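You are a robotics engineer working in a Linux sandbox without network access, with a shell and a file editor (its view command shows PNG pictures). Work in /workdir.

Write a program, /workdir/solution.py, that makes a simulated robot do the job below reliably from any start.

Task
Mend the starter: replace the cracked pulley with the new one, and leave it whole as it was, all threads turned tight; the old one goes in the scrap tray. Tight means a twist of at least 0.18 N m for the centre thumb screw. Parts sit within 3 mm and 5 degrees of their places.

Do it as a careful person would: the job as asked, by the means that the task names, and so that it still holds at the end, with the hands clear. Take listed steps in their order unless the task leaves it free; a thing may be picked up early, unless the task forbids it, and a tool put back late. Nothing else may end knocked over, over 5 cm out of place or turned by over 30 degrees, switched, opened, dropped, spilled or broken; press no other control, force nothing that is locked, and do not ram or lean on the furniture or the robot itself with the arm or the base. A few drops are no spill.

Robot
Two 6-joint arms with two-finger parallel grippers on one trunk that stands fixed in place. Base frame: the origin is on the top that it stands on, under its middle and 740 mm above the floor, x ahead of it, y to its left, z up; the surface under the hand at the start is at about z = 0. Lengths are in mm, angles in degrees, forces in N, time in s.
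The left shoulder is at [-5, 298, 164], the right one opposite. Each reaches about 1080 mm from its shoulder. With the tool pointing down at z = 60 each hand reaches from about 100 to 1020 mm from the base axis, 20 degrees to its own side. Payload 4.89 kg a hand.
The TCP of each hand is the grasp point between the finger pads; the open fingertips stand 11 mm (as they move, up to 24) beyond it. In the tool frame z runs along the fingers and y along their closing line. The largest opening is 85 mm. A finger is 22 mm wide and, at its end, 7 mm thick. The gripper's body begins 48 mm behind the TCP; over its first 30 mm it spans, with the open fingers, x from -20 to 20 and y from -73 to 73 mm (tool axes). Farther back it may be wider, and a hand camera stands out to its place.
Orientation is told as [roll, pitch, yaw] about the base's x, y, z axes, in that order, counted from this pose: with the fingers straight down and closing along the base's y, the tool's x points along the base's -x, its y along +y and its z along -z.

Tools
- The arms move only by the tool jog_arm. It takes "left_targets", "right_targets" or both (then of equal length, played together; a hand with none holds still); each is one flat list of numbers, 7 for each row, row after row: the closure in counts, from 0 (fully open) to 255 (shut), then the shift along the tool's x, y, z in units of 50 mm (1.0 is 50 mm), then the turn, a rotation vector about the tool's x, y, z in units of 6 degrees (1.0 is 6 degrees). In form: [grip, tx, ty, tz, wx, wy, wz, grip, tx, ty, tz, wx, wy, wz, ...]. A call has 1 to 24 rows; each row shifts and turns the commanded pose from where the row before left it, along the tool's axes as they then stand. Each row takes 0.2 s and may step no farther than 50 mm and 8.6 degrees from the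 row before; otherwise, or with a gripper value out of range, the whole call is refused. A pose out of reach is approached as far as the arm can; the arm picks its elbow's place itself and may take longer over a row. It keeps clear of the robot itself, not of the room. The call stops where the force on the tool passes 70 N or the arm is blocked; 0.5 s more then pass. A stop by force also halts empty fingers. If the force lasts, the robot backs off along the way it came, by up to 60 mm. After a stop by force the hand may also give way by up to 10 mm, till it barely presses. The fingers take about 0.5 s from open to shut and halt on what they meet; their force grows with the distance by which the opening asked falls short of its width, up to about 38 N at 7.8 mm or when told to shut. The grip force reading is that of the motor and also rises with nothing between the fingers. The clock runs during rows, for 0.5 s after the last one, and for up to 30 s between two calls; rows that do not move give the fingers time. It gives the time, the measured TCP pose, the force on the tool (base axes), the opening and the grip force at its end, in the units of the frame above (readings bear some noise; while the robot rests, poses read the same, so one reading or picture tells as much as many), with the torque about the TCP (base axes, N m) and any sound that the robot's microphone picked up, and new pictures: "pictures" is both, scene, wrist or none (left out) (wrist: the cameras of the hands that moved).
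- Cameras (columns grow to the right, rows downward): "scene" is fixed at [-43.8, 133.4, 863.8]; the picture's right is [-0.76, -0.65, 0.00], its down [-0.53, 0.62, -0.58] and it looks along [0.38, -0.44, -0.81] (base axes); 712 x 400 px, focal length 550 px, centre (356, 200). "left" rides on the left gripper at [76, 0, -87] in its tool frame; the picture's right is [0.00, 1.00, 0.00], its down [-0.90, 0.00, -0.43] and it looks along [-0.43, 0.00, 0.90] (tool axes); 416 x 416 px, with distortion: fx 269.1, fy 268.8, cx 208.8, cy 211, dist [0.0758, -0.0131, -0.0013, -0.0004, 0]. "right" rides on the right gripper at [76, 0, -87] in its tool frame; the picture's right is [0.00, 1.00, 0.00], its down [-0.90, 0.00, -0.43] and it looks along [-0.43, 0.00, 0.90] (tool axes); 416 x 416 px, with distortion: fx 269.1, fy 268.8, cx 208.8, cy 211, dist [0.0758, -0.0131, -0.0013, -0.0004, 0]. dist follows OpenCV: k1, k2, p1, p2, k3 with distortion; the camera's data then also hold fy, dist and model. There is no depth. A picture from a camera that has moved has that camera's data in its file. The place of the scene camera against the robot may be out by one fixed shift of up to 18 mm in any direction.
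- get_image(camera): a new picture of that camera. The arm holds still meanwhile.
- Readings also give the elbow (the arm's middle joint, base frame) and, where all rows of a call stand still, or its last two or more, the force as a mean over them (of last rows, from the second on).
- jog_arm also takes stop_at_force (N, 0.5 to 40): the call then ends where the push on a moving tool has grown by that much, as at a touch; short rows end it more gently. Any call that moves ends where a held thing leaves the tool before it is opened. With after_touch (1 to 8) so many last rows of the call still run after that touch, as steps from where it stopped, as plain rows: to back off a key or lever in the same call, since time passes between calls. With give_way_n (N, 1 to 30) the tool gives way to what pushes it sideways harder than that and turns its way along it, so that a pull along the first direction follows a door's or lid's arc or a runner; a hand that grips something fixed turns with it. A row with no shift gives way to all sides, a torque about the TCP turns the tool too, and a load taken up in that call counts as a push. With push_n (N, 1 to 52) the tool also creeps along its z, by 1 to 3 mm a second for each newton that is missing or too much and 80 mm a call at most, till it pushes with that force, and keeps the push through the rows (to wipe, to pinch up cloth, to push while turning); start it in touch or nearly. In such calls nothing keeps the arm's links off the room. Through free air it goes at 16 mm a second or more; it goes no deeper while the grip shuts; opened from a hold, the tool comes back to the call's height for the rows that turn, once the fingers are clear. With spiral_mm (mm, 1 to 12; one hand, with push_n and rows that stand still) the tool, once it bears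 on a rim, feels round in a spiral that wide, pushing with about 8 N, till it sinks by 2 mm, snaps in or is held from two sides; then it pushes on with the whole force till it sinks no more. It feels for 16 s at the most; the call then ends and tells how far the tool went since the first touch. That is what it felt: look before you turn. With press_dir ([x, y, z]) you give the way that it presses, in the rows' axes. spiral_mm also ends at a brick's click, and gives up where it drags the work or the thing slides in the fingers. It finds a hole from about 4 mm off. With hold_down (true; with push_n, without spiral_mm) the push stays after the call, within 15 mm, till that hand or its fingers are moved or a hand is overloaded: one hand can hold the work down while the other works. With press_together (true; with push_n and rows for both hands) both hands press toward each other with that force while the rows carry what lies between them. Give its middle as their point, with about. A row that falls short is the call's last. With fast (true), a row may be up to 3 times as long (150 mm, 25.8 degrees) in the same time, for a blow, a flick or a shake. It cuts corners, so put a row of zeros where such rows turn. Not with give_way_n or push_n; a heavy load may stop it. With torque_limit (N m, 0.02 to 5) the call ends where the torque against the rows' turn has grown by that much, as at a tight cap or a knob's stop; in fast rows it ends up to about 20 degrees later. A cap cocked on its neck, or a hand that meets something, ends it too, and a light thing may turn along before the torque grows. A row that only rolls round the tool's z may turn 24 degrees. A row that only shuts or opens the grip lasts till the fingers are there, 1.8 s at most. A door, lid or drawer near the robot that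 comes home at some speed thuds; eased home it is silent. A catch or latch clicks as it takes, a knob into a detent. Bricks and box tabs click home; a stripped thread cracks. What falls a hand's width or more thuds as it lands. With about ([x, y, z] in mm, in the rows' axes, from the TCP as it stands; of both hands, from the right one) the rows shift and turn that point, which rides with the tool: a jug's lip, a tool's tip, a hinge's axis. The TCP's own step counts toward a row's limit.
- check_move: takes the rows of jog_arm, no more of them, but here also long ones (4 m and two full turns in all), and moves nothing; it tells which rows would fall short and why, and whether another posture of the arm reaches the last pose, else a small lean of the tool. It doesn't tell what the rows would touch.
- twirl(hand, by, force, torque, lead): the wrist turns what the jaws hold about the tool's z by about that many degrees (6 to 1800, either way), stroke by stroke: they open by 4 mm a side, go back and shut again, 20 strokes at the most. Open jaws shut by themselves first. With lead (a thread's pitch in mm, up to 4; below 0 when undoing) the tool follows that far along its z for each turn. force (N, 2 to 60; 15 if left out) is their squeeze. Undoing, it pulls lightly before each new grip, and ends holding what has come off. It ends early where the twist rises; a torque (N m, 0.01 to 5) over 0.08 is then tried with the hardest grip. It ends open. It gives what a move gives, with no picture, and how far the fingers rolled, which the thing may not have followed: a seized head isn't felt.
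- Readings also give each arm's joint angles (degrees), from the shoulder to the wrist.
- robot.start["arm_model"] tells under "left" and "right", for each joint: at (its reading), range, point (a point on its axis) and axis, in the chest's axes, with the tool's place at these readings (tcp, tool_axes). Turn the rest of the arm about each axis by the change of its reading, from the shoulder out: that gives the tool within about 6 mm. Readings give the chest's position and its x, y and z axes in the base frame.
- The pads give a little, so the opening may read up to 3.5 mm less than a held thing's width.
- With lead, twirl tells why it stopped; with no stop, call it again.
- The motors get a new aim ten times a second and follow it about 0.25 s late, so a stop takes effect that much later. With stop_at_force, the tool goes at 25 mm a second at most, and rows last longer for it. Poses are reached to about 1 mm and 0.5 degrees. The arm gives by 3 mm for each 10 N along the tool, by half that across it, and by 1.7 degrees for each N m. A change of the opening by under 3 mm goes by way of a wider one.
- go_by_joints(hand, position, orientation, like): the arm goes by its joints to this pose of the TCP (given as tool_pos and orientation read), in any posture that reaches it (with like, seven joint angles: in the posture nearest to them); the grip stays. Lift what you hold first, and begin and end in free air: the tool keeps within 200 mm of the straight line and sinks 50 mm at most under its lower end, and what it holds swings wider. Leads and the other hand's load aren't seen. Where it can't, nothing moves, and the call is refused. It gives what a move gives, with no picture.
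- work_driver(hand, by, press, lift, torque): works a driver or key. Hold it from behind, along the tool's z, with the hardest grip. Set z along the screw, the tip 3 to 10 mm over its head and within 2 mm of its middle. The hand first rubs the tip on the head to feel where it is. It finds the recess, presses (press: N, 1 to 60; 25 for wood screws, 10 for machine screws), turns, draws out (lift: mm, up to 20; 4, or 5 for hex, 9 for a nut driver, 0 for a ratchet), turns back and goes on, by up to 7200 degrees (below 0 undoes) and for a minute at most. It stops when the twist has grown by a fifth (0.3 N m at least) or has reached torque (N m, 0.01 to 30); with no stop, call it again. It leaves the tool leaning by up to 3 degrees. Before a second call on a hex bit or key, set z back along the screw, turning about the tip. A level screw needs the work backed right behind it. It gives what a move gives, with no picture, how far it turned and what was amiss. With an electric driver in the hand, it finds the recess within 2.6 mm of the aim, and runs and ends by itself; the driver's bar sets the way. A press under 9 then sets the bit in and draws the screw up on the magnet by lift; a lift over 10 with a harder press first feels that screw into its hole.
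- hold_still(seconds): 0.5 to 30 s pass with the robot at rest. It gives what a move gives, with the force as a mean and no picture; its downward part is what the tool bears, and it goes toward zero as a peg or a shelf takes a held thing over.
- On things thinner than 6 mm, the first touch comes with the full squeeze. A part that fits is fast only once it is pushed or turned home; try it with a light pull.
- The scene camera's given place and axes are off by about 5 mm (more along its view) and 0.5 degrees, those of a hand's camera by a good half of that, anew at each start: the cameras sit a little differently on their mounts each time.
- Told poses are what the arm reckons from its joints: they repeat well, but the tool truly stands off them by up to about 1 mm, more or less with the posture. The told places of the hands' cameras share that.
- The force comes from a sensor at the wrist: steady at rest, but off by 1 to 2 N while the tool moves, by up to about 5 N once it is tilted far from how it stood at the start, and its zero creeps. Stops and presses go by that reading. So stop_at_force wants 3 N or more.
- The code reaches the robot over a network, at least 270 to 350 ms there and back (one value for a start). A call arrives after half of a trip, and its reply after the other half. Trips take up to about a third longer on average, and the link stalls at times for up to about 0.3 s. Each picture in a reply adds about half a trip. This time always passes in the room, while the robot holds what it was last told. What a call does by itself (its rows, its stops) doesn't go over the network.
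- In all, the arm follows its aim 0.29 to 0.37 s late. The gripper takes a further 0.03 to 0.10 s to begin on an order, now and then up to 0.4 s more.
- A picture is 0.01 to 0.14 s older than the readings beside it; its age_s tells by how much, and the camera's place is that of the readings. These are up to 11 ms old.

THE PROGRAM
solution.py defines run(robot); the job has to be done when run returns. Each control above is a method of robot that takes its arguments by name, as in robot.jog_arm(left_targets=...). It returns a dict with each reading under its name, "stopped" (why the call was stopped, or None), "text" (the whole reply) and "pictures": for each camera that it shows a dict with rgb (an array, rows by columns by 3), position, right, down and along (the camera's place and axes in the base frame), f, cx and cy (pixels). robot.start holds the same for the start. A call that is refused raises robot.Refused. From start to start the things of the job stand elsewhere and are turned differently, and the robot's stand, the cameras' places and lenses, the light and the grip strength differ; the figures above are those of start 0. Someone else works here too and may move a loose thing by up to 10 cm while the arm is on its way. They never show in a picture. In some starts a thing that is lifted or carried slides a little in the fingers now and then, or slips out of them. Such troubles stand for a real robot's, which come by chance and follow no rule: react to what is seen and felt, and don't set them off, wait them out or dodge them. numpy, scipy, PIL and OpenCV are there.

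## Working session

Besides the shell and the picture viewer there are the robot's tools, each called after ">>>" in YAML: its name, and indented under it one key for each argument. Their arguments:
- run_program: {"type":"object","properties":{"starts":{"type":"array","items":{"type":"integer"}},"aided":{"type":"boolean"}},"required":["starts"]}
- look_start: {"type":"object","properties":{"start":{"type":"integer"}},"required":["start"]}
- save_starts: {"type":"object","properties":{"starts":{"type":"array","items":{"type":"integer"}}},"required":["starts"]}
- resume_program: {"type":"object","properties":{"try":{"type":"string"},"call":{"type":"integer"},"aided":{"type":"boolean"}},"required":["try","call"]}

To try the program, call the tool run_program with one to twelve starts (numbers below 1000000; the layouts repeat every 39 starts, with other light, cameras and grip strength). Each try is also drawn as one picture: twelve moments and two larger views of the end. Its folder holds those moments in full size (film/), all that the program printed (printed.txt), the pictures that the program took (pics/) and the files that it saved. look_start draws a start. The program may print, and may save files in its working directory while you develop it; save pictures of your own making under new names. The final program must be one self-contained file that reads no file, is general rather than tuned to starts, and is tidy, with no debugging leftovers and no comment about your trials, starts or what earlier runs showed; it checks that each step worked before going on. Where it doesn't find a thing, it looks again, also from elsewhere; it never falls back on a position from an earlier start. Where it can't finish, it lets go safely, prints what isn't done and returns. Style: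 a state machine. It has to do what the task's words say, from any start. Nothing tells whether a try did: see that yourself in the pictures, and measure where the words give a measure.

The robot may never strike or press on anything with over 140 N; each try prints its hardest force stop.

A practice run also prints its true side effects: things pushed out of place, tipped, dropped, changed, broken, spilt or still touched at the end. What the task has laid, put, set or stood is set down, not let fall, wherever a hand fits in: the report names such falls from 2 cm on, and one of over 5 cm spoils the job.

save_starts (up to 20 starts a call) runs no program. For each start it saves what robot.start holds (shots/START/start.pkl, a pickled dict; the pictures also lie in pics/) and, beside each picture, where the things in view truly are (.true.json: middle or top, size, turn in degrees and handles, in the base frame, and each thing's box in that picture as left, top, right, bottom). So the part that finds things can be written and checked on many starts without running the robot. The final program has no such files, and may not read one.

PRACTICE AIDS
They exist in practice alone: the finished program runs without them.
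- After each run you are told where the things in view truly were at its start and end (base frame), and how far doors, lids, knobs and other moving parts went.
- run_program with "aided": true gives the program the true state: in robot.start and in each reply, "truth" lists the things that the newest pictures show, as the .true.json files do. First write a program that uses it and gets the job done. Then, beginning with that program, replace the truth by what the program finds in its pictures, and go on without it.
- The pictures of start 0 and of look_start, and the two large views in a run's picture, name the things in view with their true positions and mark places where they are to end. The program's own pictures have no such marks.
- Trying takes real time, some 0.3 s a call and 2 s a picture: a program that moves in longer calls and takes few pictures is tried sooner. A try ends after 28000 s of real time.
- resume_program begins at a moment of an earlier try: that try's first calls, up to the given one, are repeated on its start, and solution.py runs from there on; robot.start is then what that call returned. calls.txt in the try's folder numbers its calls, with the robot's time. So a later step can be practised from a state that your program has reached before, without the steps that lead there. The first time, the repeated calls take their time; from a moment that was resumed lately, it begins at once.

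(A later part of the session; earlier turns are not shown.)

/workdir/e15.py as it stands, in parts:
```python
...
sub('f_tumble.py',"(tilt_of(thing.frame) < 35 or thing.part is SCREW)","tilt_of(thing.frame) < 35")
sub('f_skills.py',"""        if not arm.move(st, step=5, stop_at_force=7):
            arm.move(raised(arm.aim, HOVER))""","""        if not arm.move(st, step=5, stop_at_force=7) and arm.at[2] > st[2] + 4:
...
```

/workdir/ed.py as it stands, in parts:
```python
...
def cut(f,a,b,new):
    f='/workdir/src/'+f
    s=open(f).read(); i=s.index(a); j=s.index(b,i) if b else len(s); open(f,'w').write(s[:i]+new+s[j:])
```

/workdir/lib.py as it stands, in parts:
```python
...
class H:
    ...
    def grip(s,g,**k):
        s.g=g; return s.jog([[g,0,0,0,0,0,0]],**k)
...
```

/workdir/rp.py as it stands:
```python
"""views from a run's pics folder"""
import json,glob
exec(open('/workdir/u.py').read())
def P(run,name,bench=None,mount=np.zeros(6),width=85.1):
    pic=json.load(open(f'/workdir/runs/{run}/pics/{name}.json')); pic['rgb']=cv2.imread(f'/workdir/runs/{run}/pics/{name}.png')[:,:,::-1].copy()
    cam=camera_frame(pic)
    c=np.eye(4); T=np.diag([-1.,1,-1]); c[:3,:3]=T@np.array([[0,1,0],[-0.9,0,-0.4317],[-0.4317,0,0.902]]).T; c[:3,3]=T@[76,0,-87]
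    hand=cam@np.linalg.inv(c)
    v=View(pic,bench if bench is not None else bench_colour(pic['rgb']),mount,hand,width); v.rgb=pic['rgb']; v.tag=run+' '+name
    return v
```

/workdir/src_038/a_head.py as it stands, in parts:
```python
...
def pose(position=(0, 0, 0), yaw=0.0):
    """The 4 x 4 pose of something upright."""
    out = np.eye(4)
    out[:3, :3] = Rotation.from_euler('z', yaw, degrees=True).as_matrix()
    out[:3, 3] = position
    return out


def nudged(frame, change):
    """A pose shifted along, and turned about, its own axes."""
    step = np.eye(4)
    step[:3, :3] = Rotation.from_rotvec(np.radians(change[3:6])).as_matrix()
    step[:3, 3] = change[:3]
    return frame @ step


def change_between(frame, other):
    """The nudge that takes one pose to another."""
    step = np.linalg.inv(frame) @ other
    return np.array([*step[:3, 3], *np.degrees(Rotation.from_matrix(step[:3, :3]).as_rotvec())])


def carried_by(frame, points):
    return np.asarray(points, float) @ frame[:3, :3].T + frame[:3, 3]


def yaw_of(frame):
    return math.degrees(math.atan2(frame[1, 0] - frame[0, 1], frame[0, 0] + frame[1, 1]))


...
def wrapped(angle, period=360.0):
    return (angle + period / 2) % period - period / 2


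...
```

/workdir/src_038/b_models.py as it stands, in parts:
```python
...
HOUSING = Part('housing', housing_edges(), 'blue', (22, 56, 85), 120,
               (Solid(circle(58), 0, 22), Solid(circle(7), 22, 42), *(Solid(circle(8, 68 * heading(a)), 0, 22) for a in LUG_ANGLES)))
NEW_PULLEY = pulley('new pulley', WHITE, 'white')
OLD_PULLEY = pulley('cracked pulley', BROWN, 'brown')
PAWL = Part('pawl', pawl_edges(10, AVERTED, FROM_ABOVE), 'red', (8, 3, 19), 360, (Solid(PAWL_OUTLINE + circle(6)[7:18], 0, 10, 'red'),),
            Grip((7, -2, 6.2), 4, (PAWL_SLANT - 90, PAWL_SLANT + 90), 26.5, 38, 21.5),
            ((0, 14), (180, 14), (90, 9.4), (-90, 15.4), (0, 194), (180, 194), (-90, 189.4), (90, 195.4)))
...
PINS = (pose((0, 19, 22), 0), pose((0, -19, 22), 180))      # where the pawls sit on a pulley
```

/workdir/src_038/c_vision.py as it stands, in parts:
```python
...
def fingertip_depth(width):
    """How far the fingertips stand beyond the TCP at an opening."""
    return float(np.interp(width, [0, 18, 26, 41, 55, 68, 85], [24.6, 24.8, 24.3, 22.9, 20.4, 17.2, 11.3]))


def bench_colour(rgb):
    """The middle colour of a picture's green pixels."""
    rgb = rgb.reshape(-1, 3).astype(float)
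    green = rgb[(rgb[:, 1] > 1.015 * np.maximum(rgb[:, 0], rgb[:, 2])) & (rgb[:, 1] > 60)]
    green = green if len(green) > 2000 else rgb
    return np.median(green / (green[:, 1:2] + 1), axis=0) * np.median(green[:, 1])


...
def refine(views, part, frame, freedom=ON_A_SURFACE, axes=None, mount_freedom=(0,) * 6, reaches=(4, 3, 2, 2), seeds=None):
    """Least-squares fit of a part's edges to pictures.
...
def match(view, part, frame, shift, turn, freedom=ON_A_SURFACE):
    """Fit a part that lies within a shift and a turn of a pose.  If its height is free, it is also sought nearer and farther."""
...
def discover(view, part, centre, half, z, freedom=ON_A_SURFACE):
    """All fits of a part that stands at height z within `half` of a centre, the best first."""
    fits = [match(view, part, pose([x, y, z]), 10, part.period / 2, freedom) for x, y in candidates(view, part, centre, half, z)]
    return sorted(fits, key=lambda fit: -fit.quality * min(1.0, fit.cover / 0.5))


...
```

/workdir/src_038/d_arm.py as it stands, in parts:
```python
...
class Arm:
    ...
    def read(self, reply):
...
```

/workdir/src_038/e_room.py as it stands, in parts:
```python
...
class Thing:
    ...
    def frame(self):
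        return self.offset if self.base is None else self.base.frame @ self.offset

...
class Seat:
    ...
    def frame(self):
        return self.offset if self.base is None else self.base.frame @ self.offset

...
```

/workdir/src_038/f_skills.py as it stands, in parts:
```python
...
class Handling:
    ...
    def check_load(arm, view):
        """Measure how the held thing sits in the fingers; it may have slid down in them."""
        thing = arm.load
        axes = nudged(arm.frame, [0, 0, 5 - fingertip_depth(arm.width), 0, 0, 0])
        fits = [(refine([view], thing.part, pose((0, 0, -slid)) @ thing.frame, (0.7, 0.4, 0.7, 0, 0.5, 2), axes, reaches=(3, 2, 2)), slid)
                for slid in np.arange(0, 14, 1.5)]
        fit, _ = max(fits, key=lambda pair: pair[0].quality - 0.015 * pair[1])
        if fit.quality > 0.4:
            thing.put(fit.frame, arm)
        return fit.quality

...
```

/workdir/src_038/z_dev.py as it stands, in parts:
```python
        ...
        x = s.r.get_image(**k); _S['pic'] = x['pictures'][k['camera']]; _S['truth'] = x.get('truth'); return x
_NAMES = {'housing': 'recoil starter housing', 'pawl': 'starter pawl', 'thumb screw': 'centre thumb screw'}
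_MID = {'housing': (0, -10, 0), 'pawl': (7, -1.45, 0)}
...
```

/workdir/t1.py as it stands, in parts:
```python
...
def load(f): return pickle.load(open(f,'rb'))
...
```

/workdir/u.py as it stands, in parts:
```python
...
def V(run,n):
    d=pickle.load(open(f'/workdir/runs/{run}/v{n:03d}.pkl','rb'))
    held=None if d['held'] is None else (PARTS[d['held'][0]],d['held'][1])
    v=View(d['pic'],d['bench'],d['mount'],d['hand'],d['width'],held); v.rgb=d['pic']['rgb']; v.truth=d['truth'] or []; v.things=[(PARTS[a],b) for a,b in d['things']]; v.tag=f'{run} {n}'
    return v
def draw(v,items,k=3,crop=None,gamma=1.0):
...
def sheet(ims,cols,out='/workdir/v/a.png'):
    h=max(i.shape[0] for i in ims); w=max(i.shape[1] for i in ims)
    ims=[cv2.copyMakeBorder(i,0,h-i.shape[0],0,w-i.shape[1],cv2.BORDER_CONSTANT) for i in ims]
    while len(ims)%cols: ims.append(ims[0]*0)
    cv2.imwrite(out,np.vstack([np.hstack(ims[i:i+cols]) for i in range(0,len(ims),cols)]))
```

```bash
cd /workdir && python3 s.py 038; sed -n '/STATE fit_pawls/,/STATE fit_plate/p' runs/038_start33/log.txt | grep -v chk | cut -c1-210 | head -70
```

```text
== start31 t=602 chk 0 last scrap_pulley
    261 fit_pulley wiggle
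    300 fit_pawls wiggle
    355 slide friction q0.68 [ 0.4  0.1 -1.1] tilt 0.4 ERR [ 1.6 -1.3] z-0.3 yaw 0.0 tilt 1
    388 start_screw wiggle
    525 0.26 [0.07, 0.07, 0.05, 0.09, 0.14, 0.16, 0.19, 0.21, 0.23, 0.21, 0.25, 0.3] wound 2215
== start33 t=714 chk 8 last scrap_pulley
    211 slide friction q0.65 [ 0.  -0.2 -0.3] tilt 0.1 ERR [-0.5  0.4] z-0.6 yaw 0.0 tilt 0
    246 T:remove_pulley the cracked pulley slipped out of the fingers
    283 ready False tilt 0
    283   loc cracked_pulley v23 q0.76 [ 213.8 -419.3 31.3] tilt 0 ERR [-1.2 0.7 3.3] {[215, -420, 28], T0}
    296 picked w 55.9/57.0 lean 0 -> -0 in hand [-0.2 0. 2.3]
    310 set down [ 190.1 -230.4 83.5 -0. -0.1 -180.1]
    327 ready True tilt 0 0.88/0.62 1.00/0.63 0.79/0.62 0.81/0.60
    327   loc cracked_pulley v27 q0.69 [ 190.7 -230.5 16.7] tilt 0 ERR [-0.3 -0.5 0.7] {[191, -230, 16], T0}
    420 fit_pawls wiggle
    422 pawl turn 74 lean -12 [ 349.9 -117.8 50.2 0. -12. -1.4]
    500 slide thumb q0.63 [ 0.2  0.  -0.2] tilt 0.3 ERR [0.4 0.3] z-0.2 yaw 0.0 tilt 1
    640 0.27 [0.08, 0.1, 0.14, 0.13, 0.14, 0.2, 0.24, 0.28] wound 2210
    705 slide cracked q0.60 [-0.8  0.   0.2] tilt 0.5 ERR [-0.3 -0.6] z-0.1 yaw 1.1 tilt 0
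== start1008 t=583 chk 5 last scrap_pulley
    190 stow_screw wiggle
    192 stow_screw err thumb screw ERR [1.  1.6] z0.0 yaw 0.0 tilt 0
    209 slide friction q0.65 [ 0.9 -0.1 -0.4] tilt 0.3 ERR [0.3 1.1] z0.3 yaw 0.0 tilt 1
    296 fit_pawls err housing ERR [1.2 1.6] z0.0 yaw 0.5 tilt 0
    303 fit_pawls wiggle
    310 fit_pawls err housing ERR [1.3 1.8] z0.0 yaw 0.6 tilt 0
    310 pawl turn 74 lean -12 [ 315.6 -109.2 50.2 0. -12. -195.9]
    315 fit_pawls err pawl ERR [0.1 1.7] z0.0 yaw -0.4 tilt 0
    327 fit_pawls err new pulley ERR [1.6 0.7] z0.0 yaw 0.2 tilt 0
    335 fit_pawls err pawl ERR [2.  0.4] z0.0 yaw -1.3 tilt 0
    360 fit_plate err housing ERR [1.2 1.8] z0.0 yaw 0.5 tilt 0
    376 start_screw err housing ERR [1.3 1.6] z0.0 yaw 0.6 tilt 0
    512 0.28 [0.06, 0.07, 0.08, 0.1, 0.16, 0.17, 0.2, 0.27] wound 2203
== start1017 t=591 chk 7 last scrap_pulley
    309 fit_pawls wiggle
    311 pawl turn 74 lean -12 [ 165.5 -89.1 50.2 -0. -12. -195.9]
    357 slide friction q0.65 [-0.5 -0.5  0. ] tilt 0.4 ERR [-0.5  1. ] z0.3 yaw 0.0 tilt 1
    383 slide thumb q0.67 [ 0.  -0.3  0.1] tilt 0.1 ERR [0.9 0.5] z-0.3 yaw 0.0 tilt 1
    518 0.24 [0.05, 0.07, 0.08, 0.11, 0.17, 0.17, 0.22, 0.27] wound 2203
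== start1026 t=624 chk 6 last scrap_pulley
    293 pawl turn 74 lean -12 [439.1 -56.6 50.2 0. -12. -16.4]
    548 0.26 [0.07, 0.09, 0.14, 0.19, 0.18, 0.23, 0.27] wound 2209
    614 slide cracked q0.58 [-1.   0.   0.1] tilt 0.3 ERR [-0.2 -1.5] z-0.6 yaw -0.2 tilt 0
== start1039 t=630 chk 0 last scrap_pulley
    194 slide friction q0.61 [ 0.  -0.  -0.2] tilt 0.2 ERR [-1.9 -0.4] z0.4 yaw 0.0 tilt 1
    235 fit_pulley err new pulley ERR [-1.6 -0.1] z0.0 yaw -0.2 tilt 0
    264 fit_pawls err pawl ERR [-1.8 -0. ] z0.0 yaw 1.2 tilt 0
    309 fit_pawls err new pulley ERR [-1.8  0.5] z0.0 yaw 0.5 tilt 0
    318 fit_pawls wiggle
    320 fit_pawls err new pulley ERR [-1.8 -0.6] z0.0 yaw 0.2 tilt 0
    320 fit_pawls err pawl ERR [-1.6  0.1] z0.0 yaw -0.0 tilt 0
    337 T:fit_plate the friction plate slipped out of the fingers
    387 ready True tilt 0 0.92/0.58 0.88/0.58 0.92/0.58 0.87/0.58
    387   loc friction_plate v37 q0.78 [464.1 -31.7 7.6] tilt 0 ERR [-1.9 0.3 0.6] {[466, -32, 7], T0}
    387 fit_pawls norec housing
    387 fit_pawls norec new pulley
    387 fit_pawls norec pawl
    392 fit_pawls err new pulley ERR [-1.7 -0.4] z0.0 yaw 0.2 tilt 0
    392 fit_pawls err pawl ERR [-1.6  0.4] z0.0 yaw 0.2 tilt 0
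    392 fit_pawls err new pulley ERR [-1.7 -0.5] z-0.0 yaw 0.2 tilt 0
    392 fit_pawls err pawl ERR [-1.6  0.2] z0.0 yaw -1.5 tilt 0
    558 0.28 [0.06, 0.07, 0.09, 0.11, 0.13, 0.17, 0.21, 0.3] wound 2198
    560 tighten_screw err housing ERR [-1.6 -0.2] z0.0 yaw 0.3 tilt 0
    560 tighten_screw err thumb screw ERR [-1.6 -0.2] z0.0 yaw 0.0 tilt 0
    607 scrap_pulley err cracked pulley ERR [-1.8  0.4] z0.0 yaw -0.7 tilt 0
    628 scrap_pulley err cracked pulley ERR [0.5 1.7] z0.0 yaw -0.3 tilt 0
 386.9 STATE fit_pawls
 386.9   grip pawl turn -106 lean 0 [ 316.6 -112.2   48.5    0.     0.    -1.3]
 394.8     jog l 24  [316.1, -112.2, 93.2] [-0.1, -0.2, -1.2] F [-0.7, 0.0, -0.3] Mz 0.02 w 38.1 0.1 
 394.8   look 34 left [ 315.9 -112.4   93.1   -0.1   -0.2   -1.2]
 394.8   rec cracked pulley True 0.97/0.62 [ 335.2 -115.4    0. ] 104.6 ERR [ 0.2 -0.4] z0.0 yaw -0.4 tilt 0
 394.8   rec pawl True 1.00/0.68 [ 316.9 -120.1   22. ] 109.8 ERR [-0.1 -0.1] z0.0 yaw -0.2 tilt 0
 396.8     jog l 2  [316.4, -112.4, 78.7] [-0.1, -0.2, 3.8] F [-0.5, -0.1, 0.1] Mz 0.02 w 38.1 0.0 
 399.4     jog l 8 {'stop_at_force': 7} [316.0, -112.1, 47.9] [-0.1, -0.2, 3.7] F [-0.1, 0.5, 0.0] Mz 0.01 w 38.1 0.1 
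 401.4     jog l 4  [316.0, -112.2, 48.1] [0.2, 0.1, 3.7] F [-0.5, 0.4, 0.7] Mz 0.01 w 26.5 12.7 
 401.4   hold pawl [  0.4  -7.3 -26.1] yaw 106.1
 403.1     jog l 4 {'stop_at_force': 10} [316.8, -112.5, 60.4] [0.2, 0.1, 3.7] F [-0.8, 0.3, 0.0] Mz -0.01 w 26.5 12.8 
 409.9     jog l 24  [237.9, -400.7, 80.5] [0.2, -0.1, -179.0] F [0.1, 0.2, -0.1] Mz 0.01 w 26.5 12.5 
 411.7     jog l 4  [231.1, -426.9, 81.4] [0.1, -0.1, 164.2] F [-0.3, 0.2, 0.2] Mz 0.01 w 26.5 12.1 
 411.7   look 35 left [ 230.9 -426.6   81.7    0.1   -0.1 -195.8]
 411.7   load pawl 0.91 [  0.4  -7.3 -26. ] yaw 106.2 tilt 0.2 ERR [ 0.1 -0.5] z0.7 yaw -0.6 tilt 1
 411.7   rec housing True 1.00/0.55 [ 214.4 -419.5    3. ] -89.9 ERR [-0.6  0.5] z0.0 yaw 0.1 tilt 0
 411.7   rec new pulley True 1.00/0.19 [ 213.8 -419.6   12. ] -89.7 ERR [-0.2  0.4] z0.0 yaw 0.3 tilt 0
 414.1     jog l 4 {'stop_at_force': 7} [231.2, -426.5, 73.3] [0.1, -0.1, 164.2] F [0.2, 0.2, 0.3] Mz 0.01 w 26.5 12.6 
 417.4     jog l 14 {'stop_at_force': 4} [231.1, -426.4, 63.6] [0.1, -0.1, 164.2] F [-0.1, 0.4, 1.6] Mz 0.0 w 26.5 12.6 stopped in row 12 (left hand): the force on the tool changed by as much as was asked; the 
 419.8     jog l 7 {'push_n': 5, 'press_dir': [0.0017453283658983086, -0.001745325707611866, 0.9999969538288951]} [231.2, -426.7, 60.2] [0.3, 0.4, 164.2] F [-0.5, 1.2, 5.6] Mz 0.02 w 26.5 12.4 
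 419.8   lower True over 0.1 miss [ 0.1 -0.1  0.1  0.1  0.3  0.1]
 421.8     jog l 4  [230.8, -426.8, 104.2] [0.3, 0.4, 163.7] F [-0.5, 0.3, -0.2] Mz 0.0 w 38.3 0.1 
 421.8   look 36 left [ 230.6 -426.6  103.9    0.2    0.4 -196.3]
 421.8   rec housing True 1.00/0.66 [ 214.5 -419.4    3. ] -89.9 ERR [-0.5  0.6] z0.0 yaw 0.1 tilt 0
 421.8   rec new pulley True 0.77/0.62 [ 213.9 -419.6   12. ] -90.0 ERR [-0.1  0.4] z0.0 yaw -1.0 tilt 0
 421.8   rec pawl True 1.00/0.67 [ 233.  -419.4   34. ] -90.6 ERR [-0.5 -0.4] z0.0 yaw -0.6 tilt 0
 421.8   NOTE pawl turn 74 lean -12 [ 349.9 -117.8   50.2    0.   -12.    -1.4]
 431.5     jog l 24  [340.8, -143.7, 94.2] [-0.3, -11.1, -17.6] F [0.0, 0.4, -0.1] Mz -0.01 w 38.3 0.1 
 433.3     jog l 4  [350.6, -118.6, 93.0] [-0.4, -12.2, -1.5] F [0.0, -0.5, 0.0] Mz 0.03 w 38.3 0.1 
 433.3   look 37 left [ 350.9 -118.5   93.    -0.3  -12.2   -1.5]
 433.3   rec cracked pulley True 1.00/0.82 [ 335.3 -114.5    0. ] 104.5 ERR [0.3 0.5] z0.0 yaw -0.5 tilt 0
 433.3   rec pawl True 1.00/0.65 [ 353.6 -109.9   22. ] -77.4 ERR [-0.3 -0.1] z0.0 yaw -2.4 tilt 0
 435.5     jog l 2  [350.0, -117.6, 79.3] [0.3, -12.1, -3.3] F [0.4, -0.1, 0.2] Mz 0.02 w 38.3 0.0 
 437.9     jog l 7 {'stop_at_force': 7} [350.3, -117.4, 49.9] [-0.1, -11.8, -3.3] F [0.2, -0.2, 0.3] Mz 0.03 w 38.3 0.0 
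 439.8     jog l 4  [350.3, -117.4, 50.1] [-0.1, -11.8, -3.2] F [0.3, -0.2, 0.3] Mz 0.04 w 26.5 12.9 
 439.8   hold pawl [ -2.9   7.3 -28.1] yaw -74.1
 441.6     jog l 4 {'stop_at_force': 10} [350.4, -117.5, 61.9] [-0.1, -11.8, -3.2] F [0.5, 0.0, -0.2] Mz 0.0 w 26.5 13.1 
 448.4     jog l 24  [205.8, -399.5, 83.5] [-0.3, -11.6, 172.7] F [-0.9, 0.0, 0.4] Mz -0.02 w 26.5 12.1 
 450.0     jog l 3  [199.1, -412.8, 83.9] [-0.2, -11.6, 164.2] F [-0.9, 0.1, -0.1] Mz -0.01 w 26.5 12.7 
 450.0   look 38 left [ 198.8 -413.    83.8   -0.2  -11.6 -195.8]
 450.0   load pawl 1.00 [ -3.    7.1 -27.9] yaw -73.3 tilt 11.7 ERR [-0.3 -0. ] z-0.2 yaw -1.2 tilt 0
 450.0   rec housing True 1.00/0.55 [ 214.2 -420.     3. ] -89.9 ERR [-0.8 -0. ] z0.0 yaw 0.1 tilt 0
 450.0   rec new pulley True 0.81/0.70 [ 213.7 -420.2   12. ] -90.0 ERR [-0.3 -0.2] z0.0 yaw -1.0 tilt 0
 452.5     jog l 4 {'stop_at_force': 7} [199.0, -414.3, 75.0] [-0.1, -11.6, 163.1] F [-0.6, 0.2, 0.5] Mz 0.01 w 26.5 12.9 
 456.2     jog l 14 {'stop_at_force': 4} [199.1, -413.9, 62.1] [-0.1, -11.6, 163.1] F [-0.3, 0.2, 0.9] Mz 0.0 w 26.5 12.8 stopped in row 14 (left hand): the force on the tool changed by as much as was asked; th
 456.2   lower True over 0.1 miss [-0.3  0.2  0.1 -0.2  0.1 -0.3]
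 458.1     jog l 3  [199.0, -414.4, 107.4] [-0.1, -11.6, 163.1] F [-0.7, -0.1, 0.0] Mz -0.01 w 38.3 0.0 
 458.1   look 39 left [ 198.7 -414.4  107.2   -0.2  -11.6 -196.9]
 458.1   rec housing True 0.99/0.80 [ 214.2 -420.     3. ] -89.9 ERR [-0.8  0. ] z0.0 yaw 0.1 tilt 0
 458.1   rec new pulley True 0.83/0.82 [ 213.8 -420.1   12. ] -90.1 ERR [-0.2 -0.1] z0.0 yaw -1.1 tilt 0
 458.1   rec pawl True 0.98/0.65 [ 194.3 -420.2   34. ] 89.0 ERR [-0.1 -0.2] z0.0 yaw -2.0 tilt 0
 458.1   end fit_pawls cpu 1.0
 458.1 STATE fit_plate
```

```bash
cd /workdir && grep " cal " runs/038_start33/log.txt | cut -c1-120; sed -n 240,356p runs/036_start33/calls.txt | tr '\n' ';' | cut -c1-3000; cat > /tmp/t.py <<'E'
exec(open('/workdir/rp.py').read())
run='036_start33'
v0=V('038_start33',35); b=v0.told; mount=change_between(v0.told,v0.camera); print(mount)
bench=bench_colour(P(run,'008_left').rgb) if glob.glob(f'runs/{run}/pics/008_left.png') else None
ims=[]
H=pose((216.5,-419,3),-90)
for n,w in (('244',72),('258',26.5),('269',26.5),('279',26.5),('287',38),('306',26.5),('314',38),('321',38),('329',26.5),('340',26.5),('351',26.5),('358',38)):
    v=P(run,n+'_left',bench,mount,w)
    h=match(v,HOUSING,H,8,12); p=refine([v],NEW_PULLEY,h.frame@pose((0,0,9)),(0.5,0.5,0.2,0,0,1.5))
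    paw=[match(v,PAWL,p.frame@pin,2,8) for pin in PINS]
    print(n,'hand',v.hand[:3,3],'%.1f'%yaw_of(v.hand),'H',h.frame[:2,3],'%.1f q%.2f'%(yaw_of(h.frame),h.quality),'P',p.frame[:2,3],'%.1f q%.2f/%.2f'%(yaw_of(p.frame),p.quality,p.cover),[('%.2f'%f.quality,f.frame[:2,3].round(1).tolist(),round(yaw_of(f.frame),1)) for f in paw if f.quality>0.6])
    ims.append(draw(v,[(NEW_PULLEY,p.frame)],k=3,crop=(p.frame[:3,3]+[0,0,25],65)))
sheet(ims,4)
E
python3 /tmp/t.py
```

```text
  54.1   cal [-0.33, -2.45, 1.35, 0.01, -0.46, 0.26] 1.00/0.81 1.00/0.95 1.00/0.77 1.00/0.80 1.00/0.95 ERR [-0.4 -0. ] z
 686.2   cal [0.76, -1.21, -0.21, -0.21, 0.02, -0.03] 1.00/1.00 1.00/0.83 1.00/1.00 1.00/0.83 1.00/1.00 ERR [ 0.  -0.8] 
240 448.7 s get_image;241 450.8 s jog_arm;242 454.0 s jog_arm;243 456.4 s jog_arm;244 460.8 s jog_arm;245 465.2 s jog_arm;246 467.1 s jog_arm;247 467.5 s get_image;248 468.1 s check_move;249 468.6 s check_move;250 468.9 s check_move;251 469.3 s check_move;252 469.7 s check_move;253 470.1 s check_move;254 470.5 s check_move;255 470.9 s check_move;256 474.1 s jog_arm;257 474.5 s get_image;258 476.1 s jog_arm;259 478.6 s jog_arm;260 480.6 s jog_arm;261 482.5 s jog_arm;262 482.9 s check_move;263 483.2 s check_move;264 486.6 s jog_arm;265 487.0 s get_image;266 489.1 s jog_arm;267 491.4 s jog_arm;268 493.8 s jog_arm;269 498.2 s jog_arm;270 502.6 s jog_arm;271 504.6 s jog_arm;272 505.0 s get_image;273 505.6 s get_image;274 506.2 s check_move;275 506.5 s check_move;276 506.9 s check_move;277 507.3 s check_move;278 509.2 s jog_arm;279 509.6 s get_image;280 511.2 s jog_arm;281 513.6 s jog_arm;282 515.5 s jog_arm;283 517.3 s jog_arm;284 517.7 s check_move;285 518.1 s check_move;286 520.1 s jog_arm;287 520.5 s get_image;288 522.6 s jog_arm;289 524.8 s jog_arm;290 527.2 s jog_arm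;291 531.6 s jog_arm;292 536.2 s jog_arm;293 537.8 s jog_arm;294 538.1 s check_move;295 538.5 s check_move;296 540.3 s jog_arm;297 540.8 s get_image;298 542.8 s jog_arm;299 545.2 s jog_arm;300 547.5 s jog_arm;301 551.9 s jog_arm;302 556.3 s jog_arm;303 557.9 s jog_arm;304 558.3 s check_move;305 558.8 s check_move;306 560.6 s jog_arm;307 561.0 s get_image;308 563.0 s jog_arm;309 565.5 s jog_arm;310 567.9 s jog_arm;311 572.3 s jog_arm;312 576.7 s jog_arm;313 578.7 s jog_arm;314 579.1 s get_image;315 579.8 s check_move;316 580.2 s check_move;317 580.6 s check_move;318 583.9 s jog_arm;319 584.3 s get_image;320 585.9 s jog_arm;321 588.3 s jog_arm;322 590.2 s jog_arm;323 592.1 s jog_arm;324 592.5 s check_move;325 592.9 s check_move;326 596.1 s jog_arm;327 596.5 s get_image;328 598.6 s jog_arm;329 601.7 s jog_arm;330 603.7 s jog_arm;331 604.0 s get_image;332 604.6 s check_move;333 605.0 s check_move;334 605.5 s check_move;335 608.5 s jog_arm;336 608.8 s get_image;337 610.3 s jog_arm;338 612.7 s jog_arm;339 614.7 s jog_arm;340 616.6 s jog_arm;341 617.0 s check_move;342 617.4 s check_move;343 620.3 s jog_arm;344 620.7 s get_image;345 622.7 s jog_arm;346 625.1 s jog_arm;347 627.5 s jog_arm;348 629.6 s jog_arm;349 630.0 s get_image;350 630.6 s check_move;351 631.0 s check_move;352 633.0 s jog_arm;353 633.4 s get_image;354 635.0 s jog_arm;355 637.4 s jog_arm;356 637.8 s check_move;
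[-0.33 -2.45  1.35  0.01 -0.46  0.26]
244 hand [ 214.46 -420.78   93.08] -164.6 H [ 214.67 -419.89] -90.1 q1.00 P [ 214.49 -420.4 ] -90.1 q0.87/0.82 []
258 hand [ 231.88 -427.98   82.8 ] 164.9 H [ 214.74 -419.78] -90.0 q0.99 P [ 214.73 -420.43] -89.8 q0.41/0.51 []
269 hand [ 232.1  -427.15   82.04] 166.0 H [ 214.71 -419.86] -90.1 q1.00 P [ 215.08 -419.92] -90.0 q0.41/0.49 []
279 hand [ 232.05 -426.32   81.01] 168.6 H [ 214.68 -419.77] -90.1 q1.00 P [ 214.5  -419.37] -89.9 q0.38/0.50 []
287 hand [ 231.53 -426.36  104.35] 174.4 H [ 213.9  -418.74] -90.2 q1.00 P [ 213.87 -418.79] -91.5 q0.81/0.62 [('1.00', [233.0, -419.0], -91.8)]
306 hand [ 200.01 -413.38   84.7 ] 163.3 H [ 213.68 -419.21] -90.2 q0.91 P [ 213.71 -419.26] -91.5 q0.74/0.75 [('0.83', [233.0, -419.3], -92.5)]
314 hand [ 200.82 -412.52  107.49] 162.2 H [ 214.26 -419.18] -90.1 q1.00 P [ 214.68 -419.52] -90.8 q0.84/0.82 [('0.95', [233.7, -419.3], -89.9), ('0.67', [193.9, -419.2], 85.3)]
321 hand [ 199.54 -413.33  106.65] 160.2 H [ 214.23 -419.1 ] -90.2 q1.00 P [ 214.71 -419.45] -90.8 q0.82/0.82 [('1.00', [233.7, -419.4], -89.8), ('0.78', [193.9, -419.2], 86.6)]
329 hand [ 200.83 -413.01   83.71] 163.9 H [ 214.31 -418.91] -90.1 q0.88 P [ 214.85 -419.39] -90.1 q0.77/0.75 [('0.93', [233.8, -419.0], -89.5)]
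340 hand [ 201.45 -413.36   82.76] 164.4 H [ 213.94 -419.14] -90.1 q0.91 P [ 214.47 -419.35] -90.3 q0.73/0.74 [('0.79', [233.6, -418.9], -90.2)]
351 hand [ 201.64 -412.93   82.09] 166.6 H [ 214.22 -419.07] -90.1 q0.89 P [ 214.52 -418.89] -90.6 q0.74/0.75 [('0.90', [233.5, -418.7], -89.8)]
358 hand [ 201.08 -412.55  105.53] 166.5 H [ 217.49 -419.31] -89.9 q1.00 P [ 217.92 -418.96] -90.7 q0.84/0.82 [('1.00', [236.6, -418.8], -88.7), ('0.68', [196.9, -418.5], 90.4)]
```

View /workdir/v/a.png

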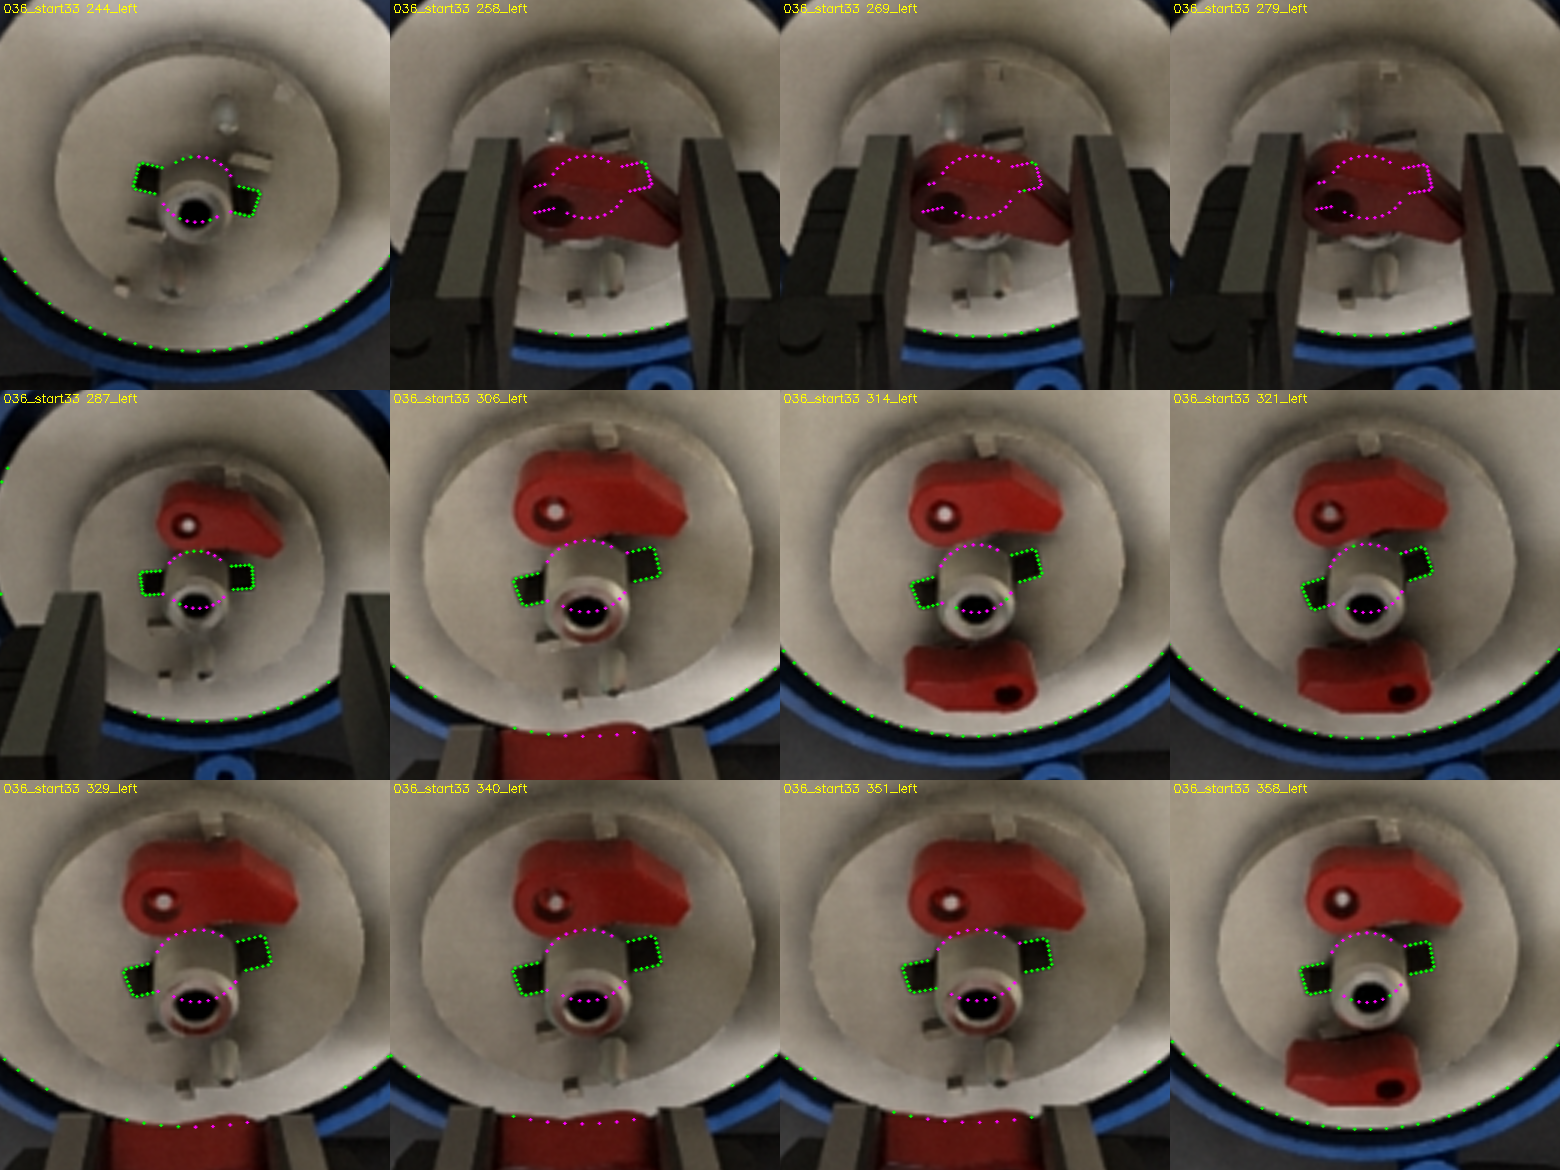

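```bash
cd /workdir && cat > /tmp/t.py <<'E'
exec(open('/workdir/rp.py').read())
run='036_start33'
v0=V('038_start33',35); mount=change_between(v0.told,v0.camera)
bench=v0.rgb is not None and pickle.load(open('runs/038_start33/v035.pkl','rb'))['bench']
ims=[]
for n in ('132','223','249','297'):
    v=P(run,n+'_left',bench,mount,38 if n>'240' else 72)
    z=12 if n=='132' else 0
    p=discover(v,OLD_PULLEY,v.hand[:3,3],60,z)[0]
    out=[]
    for pin in PINS:
        a=match(v,PAWL,p.frame@pin,2,8); b=max((match(v,PAWL,nudged(p.frame@pin,[0,0,0,0,0,t]),2,8) for t in (-30,-15,0,15,30)),key=lambda f:f.quality)
        out.append('narrow q%.2f %s | wide q%.2f %s handyaw %.1f'%(a.quality,change_between(p.frame@pin,a.frame)[[0,1,5]],b.quality,change_between(p.frame@pin,b.frame)[[0,1,5]],wrapped(yaw_of(b.frame)-yaw_of(v.hand))))
    print(n,v.hand[:3,3],'%.1f'%yaw_of(v.hand),p.frame[:3,3],'%.1f q%.2f'%(yaw_of(p.frame),p.quality),*out,sep='\n    ')
    ims.append(draw(v,[(PAWL,match(v,PAWL,p.frame@pin,2,8).frame) for pin in PINS],k=4,crop=(p.frame[:3,3]+[0,0,25],50)))
for src,ns in ((35,('258','269','279')),(38,('306','329','340','351'))):
    r=V('038_start33',src); off=np.linalg.inv(r.hand)@r.held[1]
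    for n in ns:
        v=P(run,n+'_left',bench,mount,26.5); fr=v.hand@off; v.held=(PAWL,fr)
        axes=nudged(v.hand,[0,0,5-fingertip_depth(26.5),0,0,0])
        best=None
        for t in range(-20,21,4):
          for slid in (0,1.5,3):
            g=pose((0,0,-slid))@nudged(nudged(fr,[*PAWL.grip.point,0,0,t]),[*-np.array(PAWL.grip.point),0,0,0])
            f=refine([v],PAWL,g,(0.7,0.4,0.7,0,0.5,2),axes,reaches=(3,2,2))
            if best is None or f.quality>best.quality: best=f
            if t==0 and slid==0: nom=f
        print(n,'nominal q%.2f'%nom.quality,change_between(fr,nom.frame),'best q%.2f/%.2f'%(best.quality,best.cover),change_between(fr,best.frame))
        if n in('258','306','329','351'): ims.append(draw(v,[(PAWL,best.frame)],k=4,crop=(carried_by(fr,PAWL.middle),50)))
sheet(ims,4)
E
python3 /tmp/t.py
```

```text
132
    [ 215.12 -419.98   91.92]
    -164.4
    [ 214.75 -420.07   12.37]
    -90.4 q0.80
    narrow q0.95 [-0.11 -0.02  0.76] | wide q0.97 [-0.11 -0.03  0.84] handyaw 74.8
    narrow q0.95 [-0.1  -0.26 -0.28] | wide q0.95 [-0.09 -0.27 -0.31] handyaw -106.3
223
    [ 335.13 -115.59   81.08]
    74.5
    [ 335.47 -115.09    0.24]
    -91.0 q1.00
    narrow q1.00 [-0.18 -0.56  1.56] | wide q1.00 [-0.18 -0.56  1.56] handyaw -163.9
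    narrow q0.87 [ 0.83  1.4  -9.76] | wide q0.90 [ 0.82  1.42 -9.55] handyaw 5.0
249
    [ 352.66 -122.19   93.55]
    163.7
    [ 335.33 -115.03    0.13]
    89.3 q1.00
    narrow q0.83 [ 0.1   2.05 -6.88] | wide q0.83 [ 0.1   2.05 -6.94] handyaw -81.3
    narrow q1.00 [ 0.02 -0.34  2.33] | wide q1.00 [ 0.02 -0.34  2.33] handyaw 107.9
297
    [ 320.96 -109.15   96.95]
    164.0
    [ 335.32 -114.95    0.05]
    -90.6 q0.99
    narrow q0.12 [  0.22  -0.24 -16.23] | wide q0.17 [  0.23   0.63 -23.15] handyaw 82.2
    narrow q0.83 [ 0.13  2.18 -7.82] | wide q0.83 [ 0.13  2.18 -7.85] handyaw -82.5
258 nominal q0.68 [ 0.48  0.74  0.08 -0.1   0.04 -6.5 ] best q0.79/0.54 [ 0.53  0.91  0.21 -0.05  0.01 -9.81]
269 nominal q0.68 [ 0.58  0.89  0.21 -0.12  0.05 -9.2 ] best q0.71/0.56 [  0.68   1.12   0.18   0.07  -0.02 -12.16]
279 nominal q0.74 [ 0.48  0.9   0.21 -0.11  0.05 -9.19] best q0.80/0.56 [  0.53   1.15   0.2    0.    -0.   -11.67]
306 nominal q0.80 [ 0.13  0.25  0.17 -0.45  0.07  0.27] best q0.81/0.57 [ 0.46  0.67 -0.04 -1.03 -1.47 -4.22]
329 nominal q0.77 [ 0.08  0.8   0.81 -0.33  0.18 -0.42] best q0.83/0.57 [ 0.26  1.14  0.71 -0.75 -0.72 -3.88]
340 nominal q0.80 [ 0.24  1.28  1.2  -0.06  0.5  -2.21] best q0.92/0.59 [ 0.46  1.7   1.01 -0.48 -0.31 -6.09]
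351 nominal q0.44 [ 0.84  0.95  1.1   0.58 -0.09 -0.36] best q0.84/0.60 [ 0.41  1.91  1.23 -0.15 -0.1  -7.39]
```

View /workdir/v/a.png

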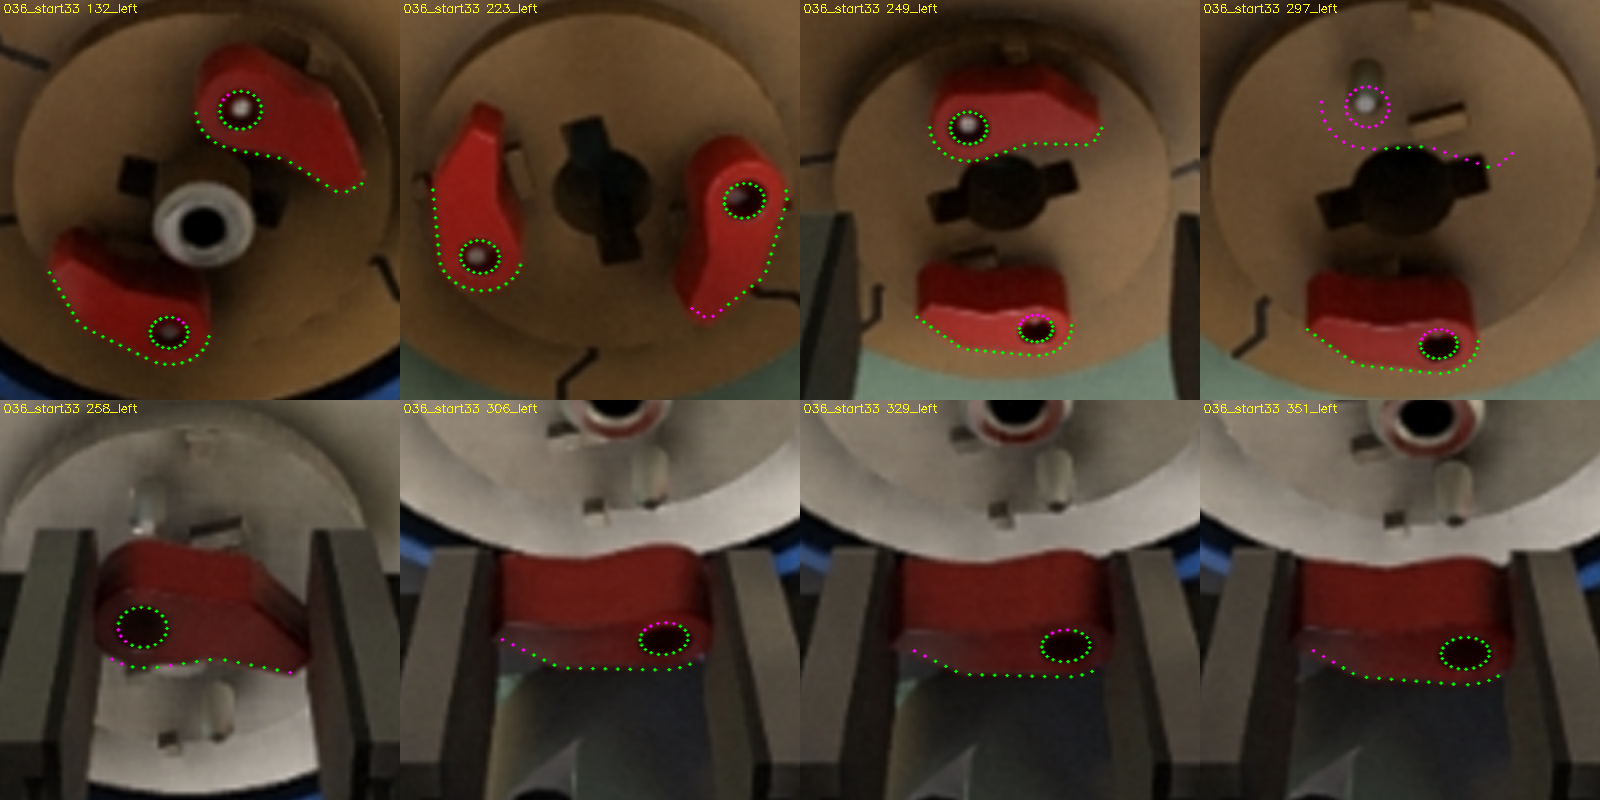

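```bash
cd /workdir && cat > /tmp/t.py <<'E'
exec(open('/workdir/rp.py').read())
import os
def check(v,part,fr,turns,pen):
    axes=nudged(v.hand,[0,0,5-fingertip_depth(v.width),0,0,0])
    fits=[]
    for slid,t in product(np.arange(0,14,1.5),turns):
        pivot=pose(carried_by(fr,part.grip.point))
        g=pose((0,0,-slid))@pivot@pose(yaw=t)@np.linalg.inv(pivot)@fr
        f=refine([v],part,g,(0.7,0.4,0.7,0,0.5,2),axes,reaches=(3,2,2)); fits.append((f.quality-0.015*slid-pen*abs(t),f))
    return max(fits,key=lambda p:p[0])[1]
rows=[]
for d in sorted(glob.glob('runs/03[2-8]_*')):
    if not os.path.exists(d+'/log.txt'): continue
    L=open(d+'/log.txt').read().split('\n'); run=os.path.basename(d)
    for a,b in zip(L,L[1:]):
        if ' load pawl' in b and ' look ' in a:
            v=V(run,int(a.split()[2])); T=[t for t in v.truth if t['name']=='starter pawl']
            if not T: continue
            fr=v.held[1]; t=min(T,key=lambda t:np.linalg.norm(np.subtract(t['centre'],carried_by(fr,(7,-1.45,5)))))
            if np.linalg.norm(np.subtract(t['centre'],carried_by(fr,(7,-1.45,5))))>12: continue
            o=check(v,PAWL,fr,(0,),0); n=check(v,PAWL,fr,(0,-8,8),0.008)
            # the same with the belief turned by 10 degrees
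            pivot=pose(carried_by(fr,PAWL.grip.point)); s=10*(1 if len(rows)%2 else -1); bad=pivot@pose(yaw=s)@np.linalg.inv(pivot)@fr
            ob=check(v,PAWL,bad,(0,),0); nb=check(v,PAWL,bad,(0,-8,8),0.008)
            e=lambda f:[wrapped(yaw_of(f.frame)-t['yaw']),np.linalg.norm(f.frame[:3,3]-o.frame[:3,3])]
            rows.append(e(o)+e(n)+e(ob)+e(nb))
            if abs(rows[-1][0]-rows[-1][2])>0.5: print(run,v.tag,np.array(rows[-1]),o.quality,n.quality,flush=True)
R=np.abs(np.array(rows)); print(len(R)); print('mean',R.mean(0)); print('p90',np.percentile(R,90,axis=0)); print('max',R.max(0))
E
time OMP_NUM_THREADS=1 timeout 500 python3 /tmp/t.py
```

```text
53
mean [ 0.9   0.    0.9   0.    9.94  1.27 10.08  1.5 ]
p90 [ 1.88  0.    1.88  0.   11.21  1.27 11.25  1.27]
max [ 5.54  0.    5.54  0.   13.91  1.27 18.69 13.49]
real	0m2.307s
user	0m1.970s
sys	0m0.120s
```

```bash
cd /workdir && sed -i 's/fr=v.held\[1\]; t=/fr=v.held[1]; v.held=(PAWL,fr); t=/' /tmp/t.py && time OMP_NUM_THREADS=1 timeout 500 python3 /tmp/t.py
```

```text
53
mean [0.73 0.   0.73 0.   2.99 0.59 2.19 0.5 ]
p90 [1.37 0.   1.37 0.   4.51 1.2  3.79 1.2 ]
max [ 1.91  0.    1.91  0.   11.93  2.28  5.11  2.34]
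real	0m26.099s
user	0m25.542s
sys	0m0.086s
```

```bash
cd /workdir && sed -i 's/(0,-8,8),0.008/(0,-6,6,-12,12),0.004/g' /tmp/t.py && time OMP_NUM_THREADS=1 timeout 500 python3 /tmp/t.py;  sed -i 's/(0,-6,6,-12,12),0.004/(0,-10,10),0.004/g' /tmp/t.py && time OMP_NUM_THREADS=1 timeout 500 python3 /tmp/t.py
```

```text
032_start44 032_start44 117 [0.04 0.   1.35 0.12 2.22 1.04 0.91 0.08] 0.8571428571428571 0.8857142857142857
032_start58 032_start58 86 [-0.24  0.    1.67  0.24  3.11  1.21  1.1   0.18] 0.9444444444444444 0.9714285714285714
033_start92 033_start92 79 [-1.07  0.    0.26  0.16 -3.35  0.18 -0.6   0.05] 0.9428571428571428 0.9714285714285714
034_start51 034_start51 23 [-0.93  0.   -3.33  0.35  2.94  0.75  2.94  0.75] 0.8235294117647058 0.8529411764705882
034_start51 034_start51 39 [-0.15  0.   -1.21  0.09 -2.13  1.08 -2.13  1.08] 0.7428571428571429 0.7714285714285715
034_start63 034_start63 68 [ 0.19  0.    2.08  1.32 -1.75  0.99 -0.47  2.21] 0.9428571428571428 1.0
034_start87 034_start87 36 [ 0.07  0.   -1.07  0.08  8.01  0.52  0.84  0.05] 0.7714285714285715 0.8
034_start87 034_start87 66 [ 0.86  0.    1.64  2.42 -0.72  1.16 -1.43  0.26] 0.6571428571428571 0.7428571428571429
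038_start1017 038_start1017 24 [1.38 0.   2.63 0.1  3.85 0.19 2.28 1.16] 0.7647058823529411 0.8529411764705882
038_start1026 038_start1026 24 [-0.65  0.   -2.78  0.25  2.99  0.38  2.99  0.38] 0.9428571428571428 0.9714285714285714
53
mean [0.73 0.   0.96 0.1  2.99 0.59 1.77 0.42]
p90 [1.37 0.   1.68 0.15 4.51 1.2  3.53 1.15]
max [ 1.91  0.    3.33  2.42 11.93  2.28  4.52  2.21]
034_start87 034_start87 36 [ 0.07  0.   -1.81  0.14  8.01  0.52  0.07  0.  ] 0.7714285714285715 0.8235294117647058
53
mean [0.73 0.   0.76 0.   2.99 0.59 1.98 0.34]
p90 [1.37 0.   1.41 0.   4.51 1.2  3.79 1.1 ]
max [ 1.91  0.    1.91  0.14 11.93  2.28  5.11  1.23]
real	0m39.195s
user	0m38.575s
sys	0m0.108s

real	0m26.541s
user	0m26.002s
sys	0m0.097s
```

```bash
cd /workdir && cat > /tmp/e.py <<'E'
exec(open('/workdir/ed.py').read())
cut('f_skills.py','        """Measure how the held thing sits in the fingers','        if fit.quality > 0.4:','''        """Measure how the held thing sits in the fingers; it may have slid down or turned in them."""
        thing, fits = arm.load, []
        axes = nudged(arm.frame, [0, 0, 5 - fingertip_depth(arm.width), 0, 0, 0])
        pivot = pose(carried_by(thing.frame, arm.grip.point))
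        for slid, turn in product(np.arange(0, 14, 1.5), (0, -10, 10) if thing.part.period else (0,)):
            guess = nudged(pivot, [0, 0, -slid, 0, 0, turn]) @ np.linalg.inv(pivot) @ thing.frame
            fit = refine([view], thing.part, guess, (0.7, 0.4, 0.7, 0, 0.5, 2), axes, reaches=(3, 2, 2))
            fits.append((fit.quality - 0.015 * slid - 0.006 * abs(turn), fit))
        _, fit = max(fits, key=lambda pair: pair[0])
''')
E
python3 /tmp/e.py; sed -n '/def check_load/,/picking and placing/p' src/f_skills.py; grep -n "check_load" src/[a-h]*.py
for p in "new pulley:NEW_PULLEY" "cracked pulley:OLD_PULLEY"; do n=${p%%:*}; P=${p##*:}; sed -e "s/ load pawl/ load $n/; s/starter pawl/$n/; s/PAWL/$P/g; s/(7,-1.45,5)/(0,0,16)/g; s/,0.004)/,0.006)/g; s/wrapped(yaw_of(f.frame)-t\['yaw'\])/wrapped(yaw_of(f.frame)-t['yaw'],180)/" /tmp/t.py > /tmp/t_$P.py; (OMP_NUM_THREADS=1 timeout 400 python3 /tmp/t_$P.py > /tmp/o_$P.txt 2>&1 &); done; sleep 45; cat /tmp/o_NEW_PULLEY.txt /tmp/o_OLD_PULLEY.txt
```

```text
    def check_load(arm, view):
        """Measure how the held thing sits in the fingers; it may have slid down or turned in them."""
        thing, fits = arm.load, []
        axes = nudged(arm.frame, [0, 0, 5 - fingertip_depth(arm.width), 0, 0, 0])
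        pivot = pose(carried_by(thing.frame, arm.grip.point))
        for slid, turn in product(np.arange(0, 14, 1.5), (0, -10, 10) if thing.part.period else (0,)):
            guess = nudged(pivot, [0, 0, -slid, 0, 0, turn]) @ np.linalg.inv(pivot) @ thing.frame
            fit = refine([view], thing.part, guess, (0.7, 0.4, 0.7, 0, 0.5, 2), axes, reaches=(3, 2, 2))
            fits.append((fit.quality - 0.015 * slid - 0.006 * abs(turn), fit))
        _, fit = max(fits, key=lambda pair: pair[0])
        if fit.quality > 0.4:
            thing.put(fit.frame, arm)
        return fit.quality

    # ---- picking and placing
src/f_skills.py:219:    def check_load(arm, view):
src/f_skills.py:356:            self.check_load(arm, view)
23
mean [0.31 0.   0.31 0.   1.64 0.06 0.67 0.05]
p90 [0.63 0.   0.63 0.   2.22 0.13 1.32 0.11]
max [1.24 0.   1.24 0.   9.95 0.19 1.43 0.19]
45
mean [0.37 0.   0.37 0.   1.32 0.24 0.76 0.17]
p90 [0.82 0.   0.82 0.   1.92 0.79 1.34 0.53]
max [1.13 0.   1.13 0.   9.57 1.99 2.01 1.99]
```

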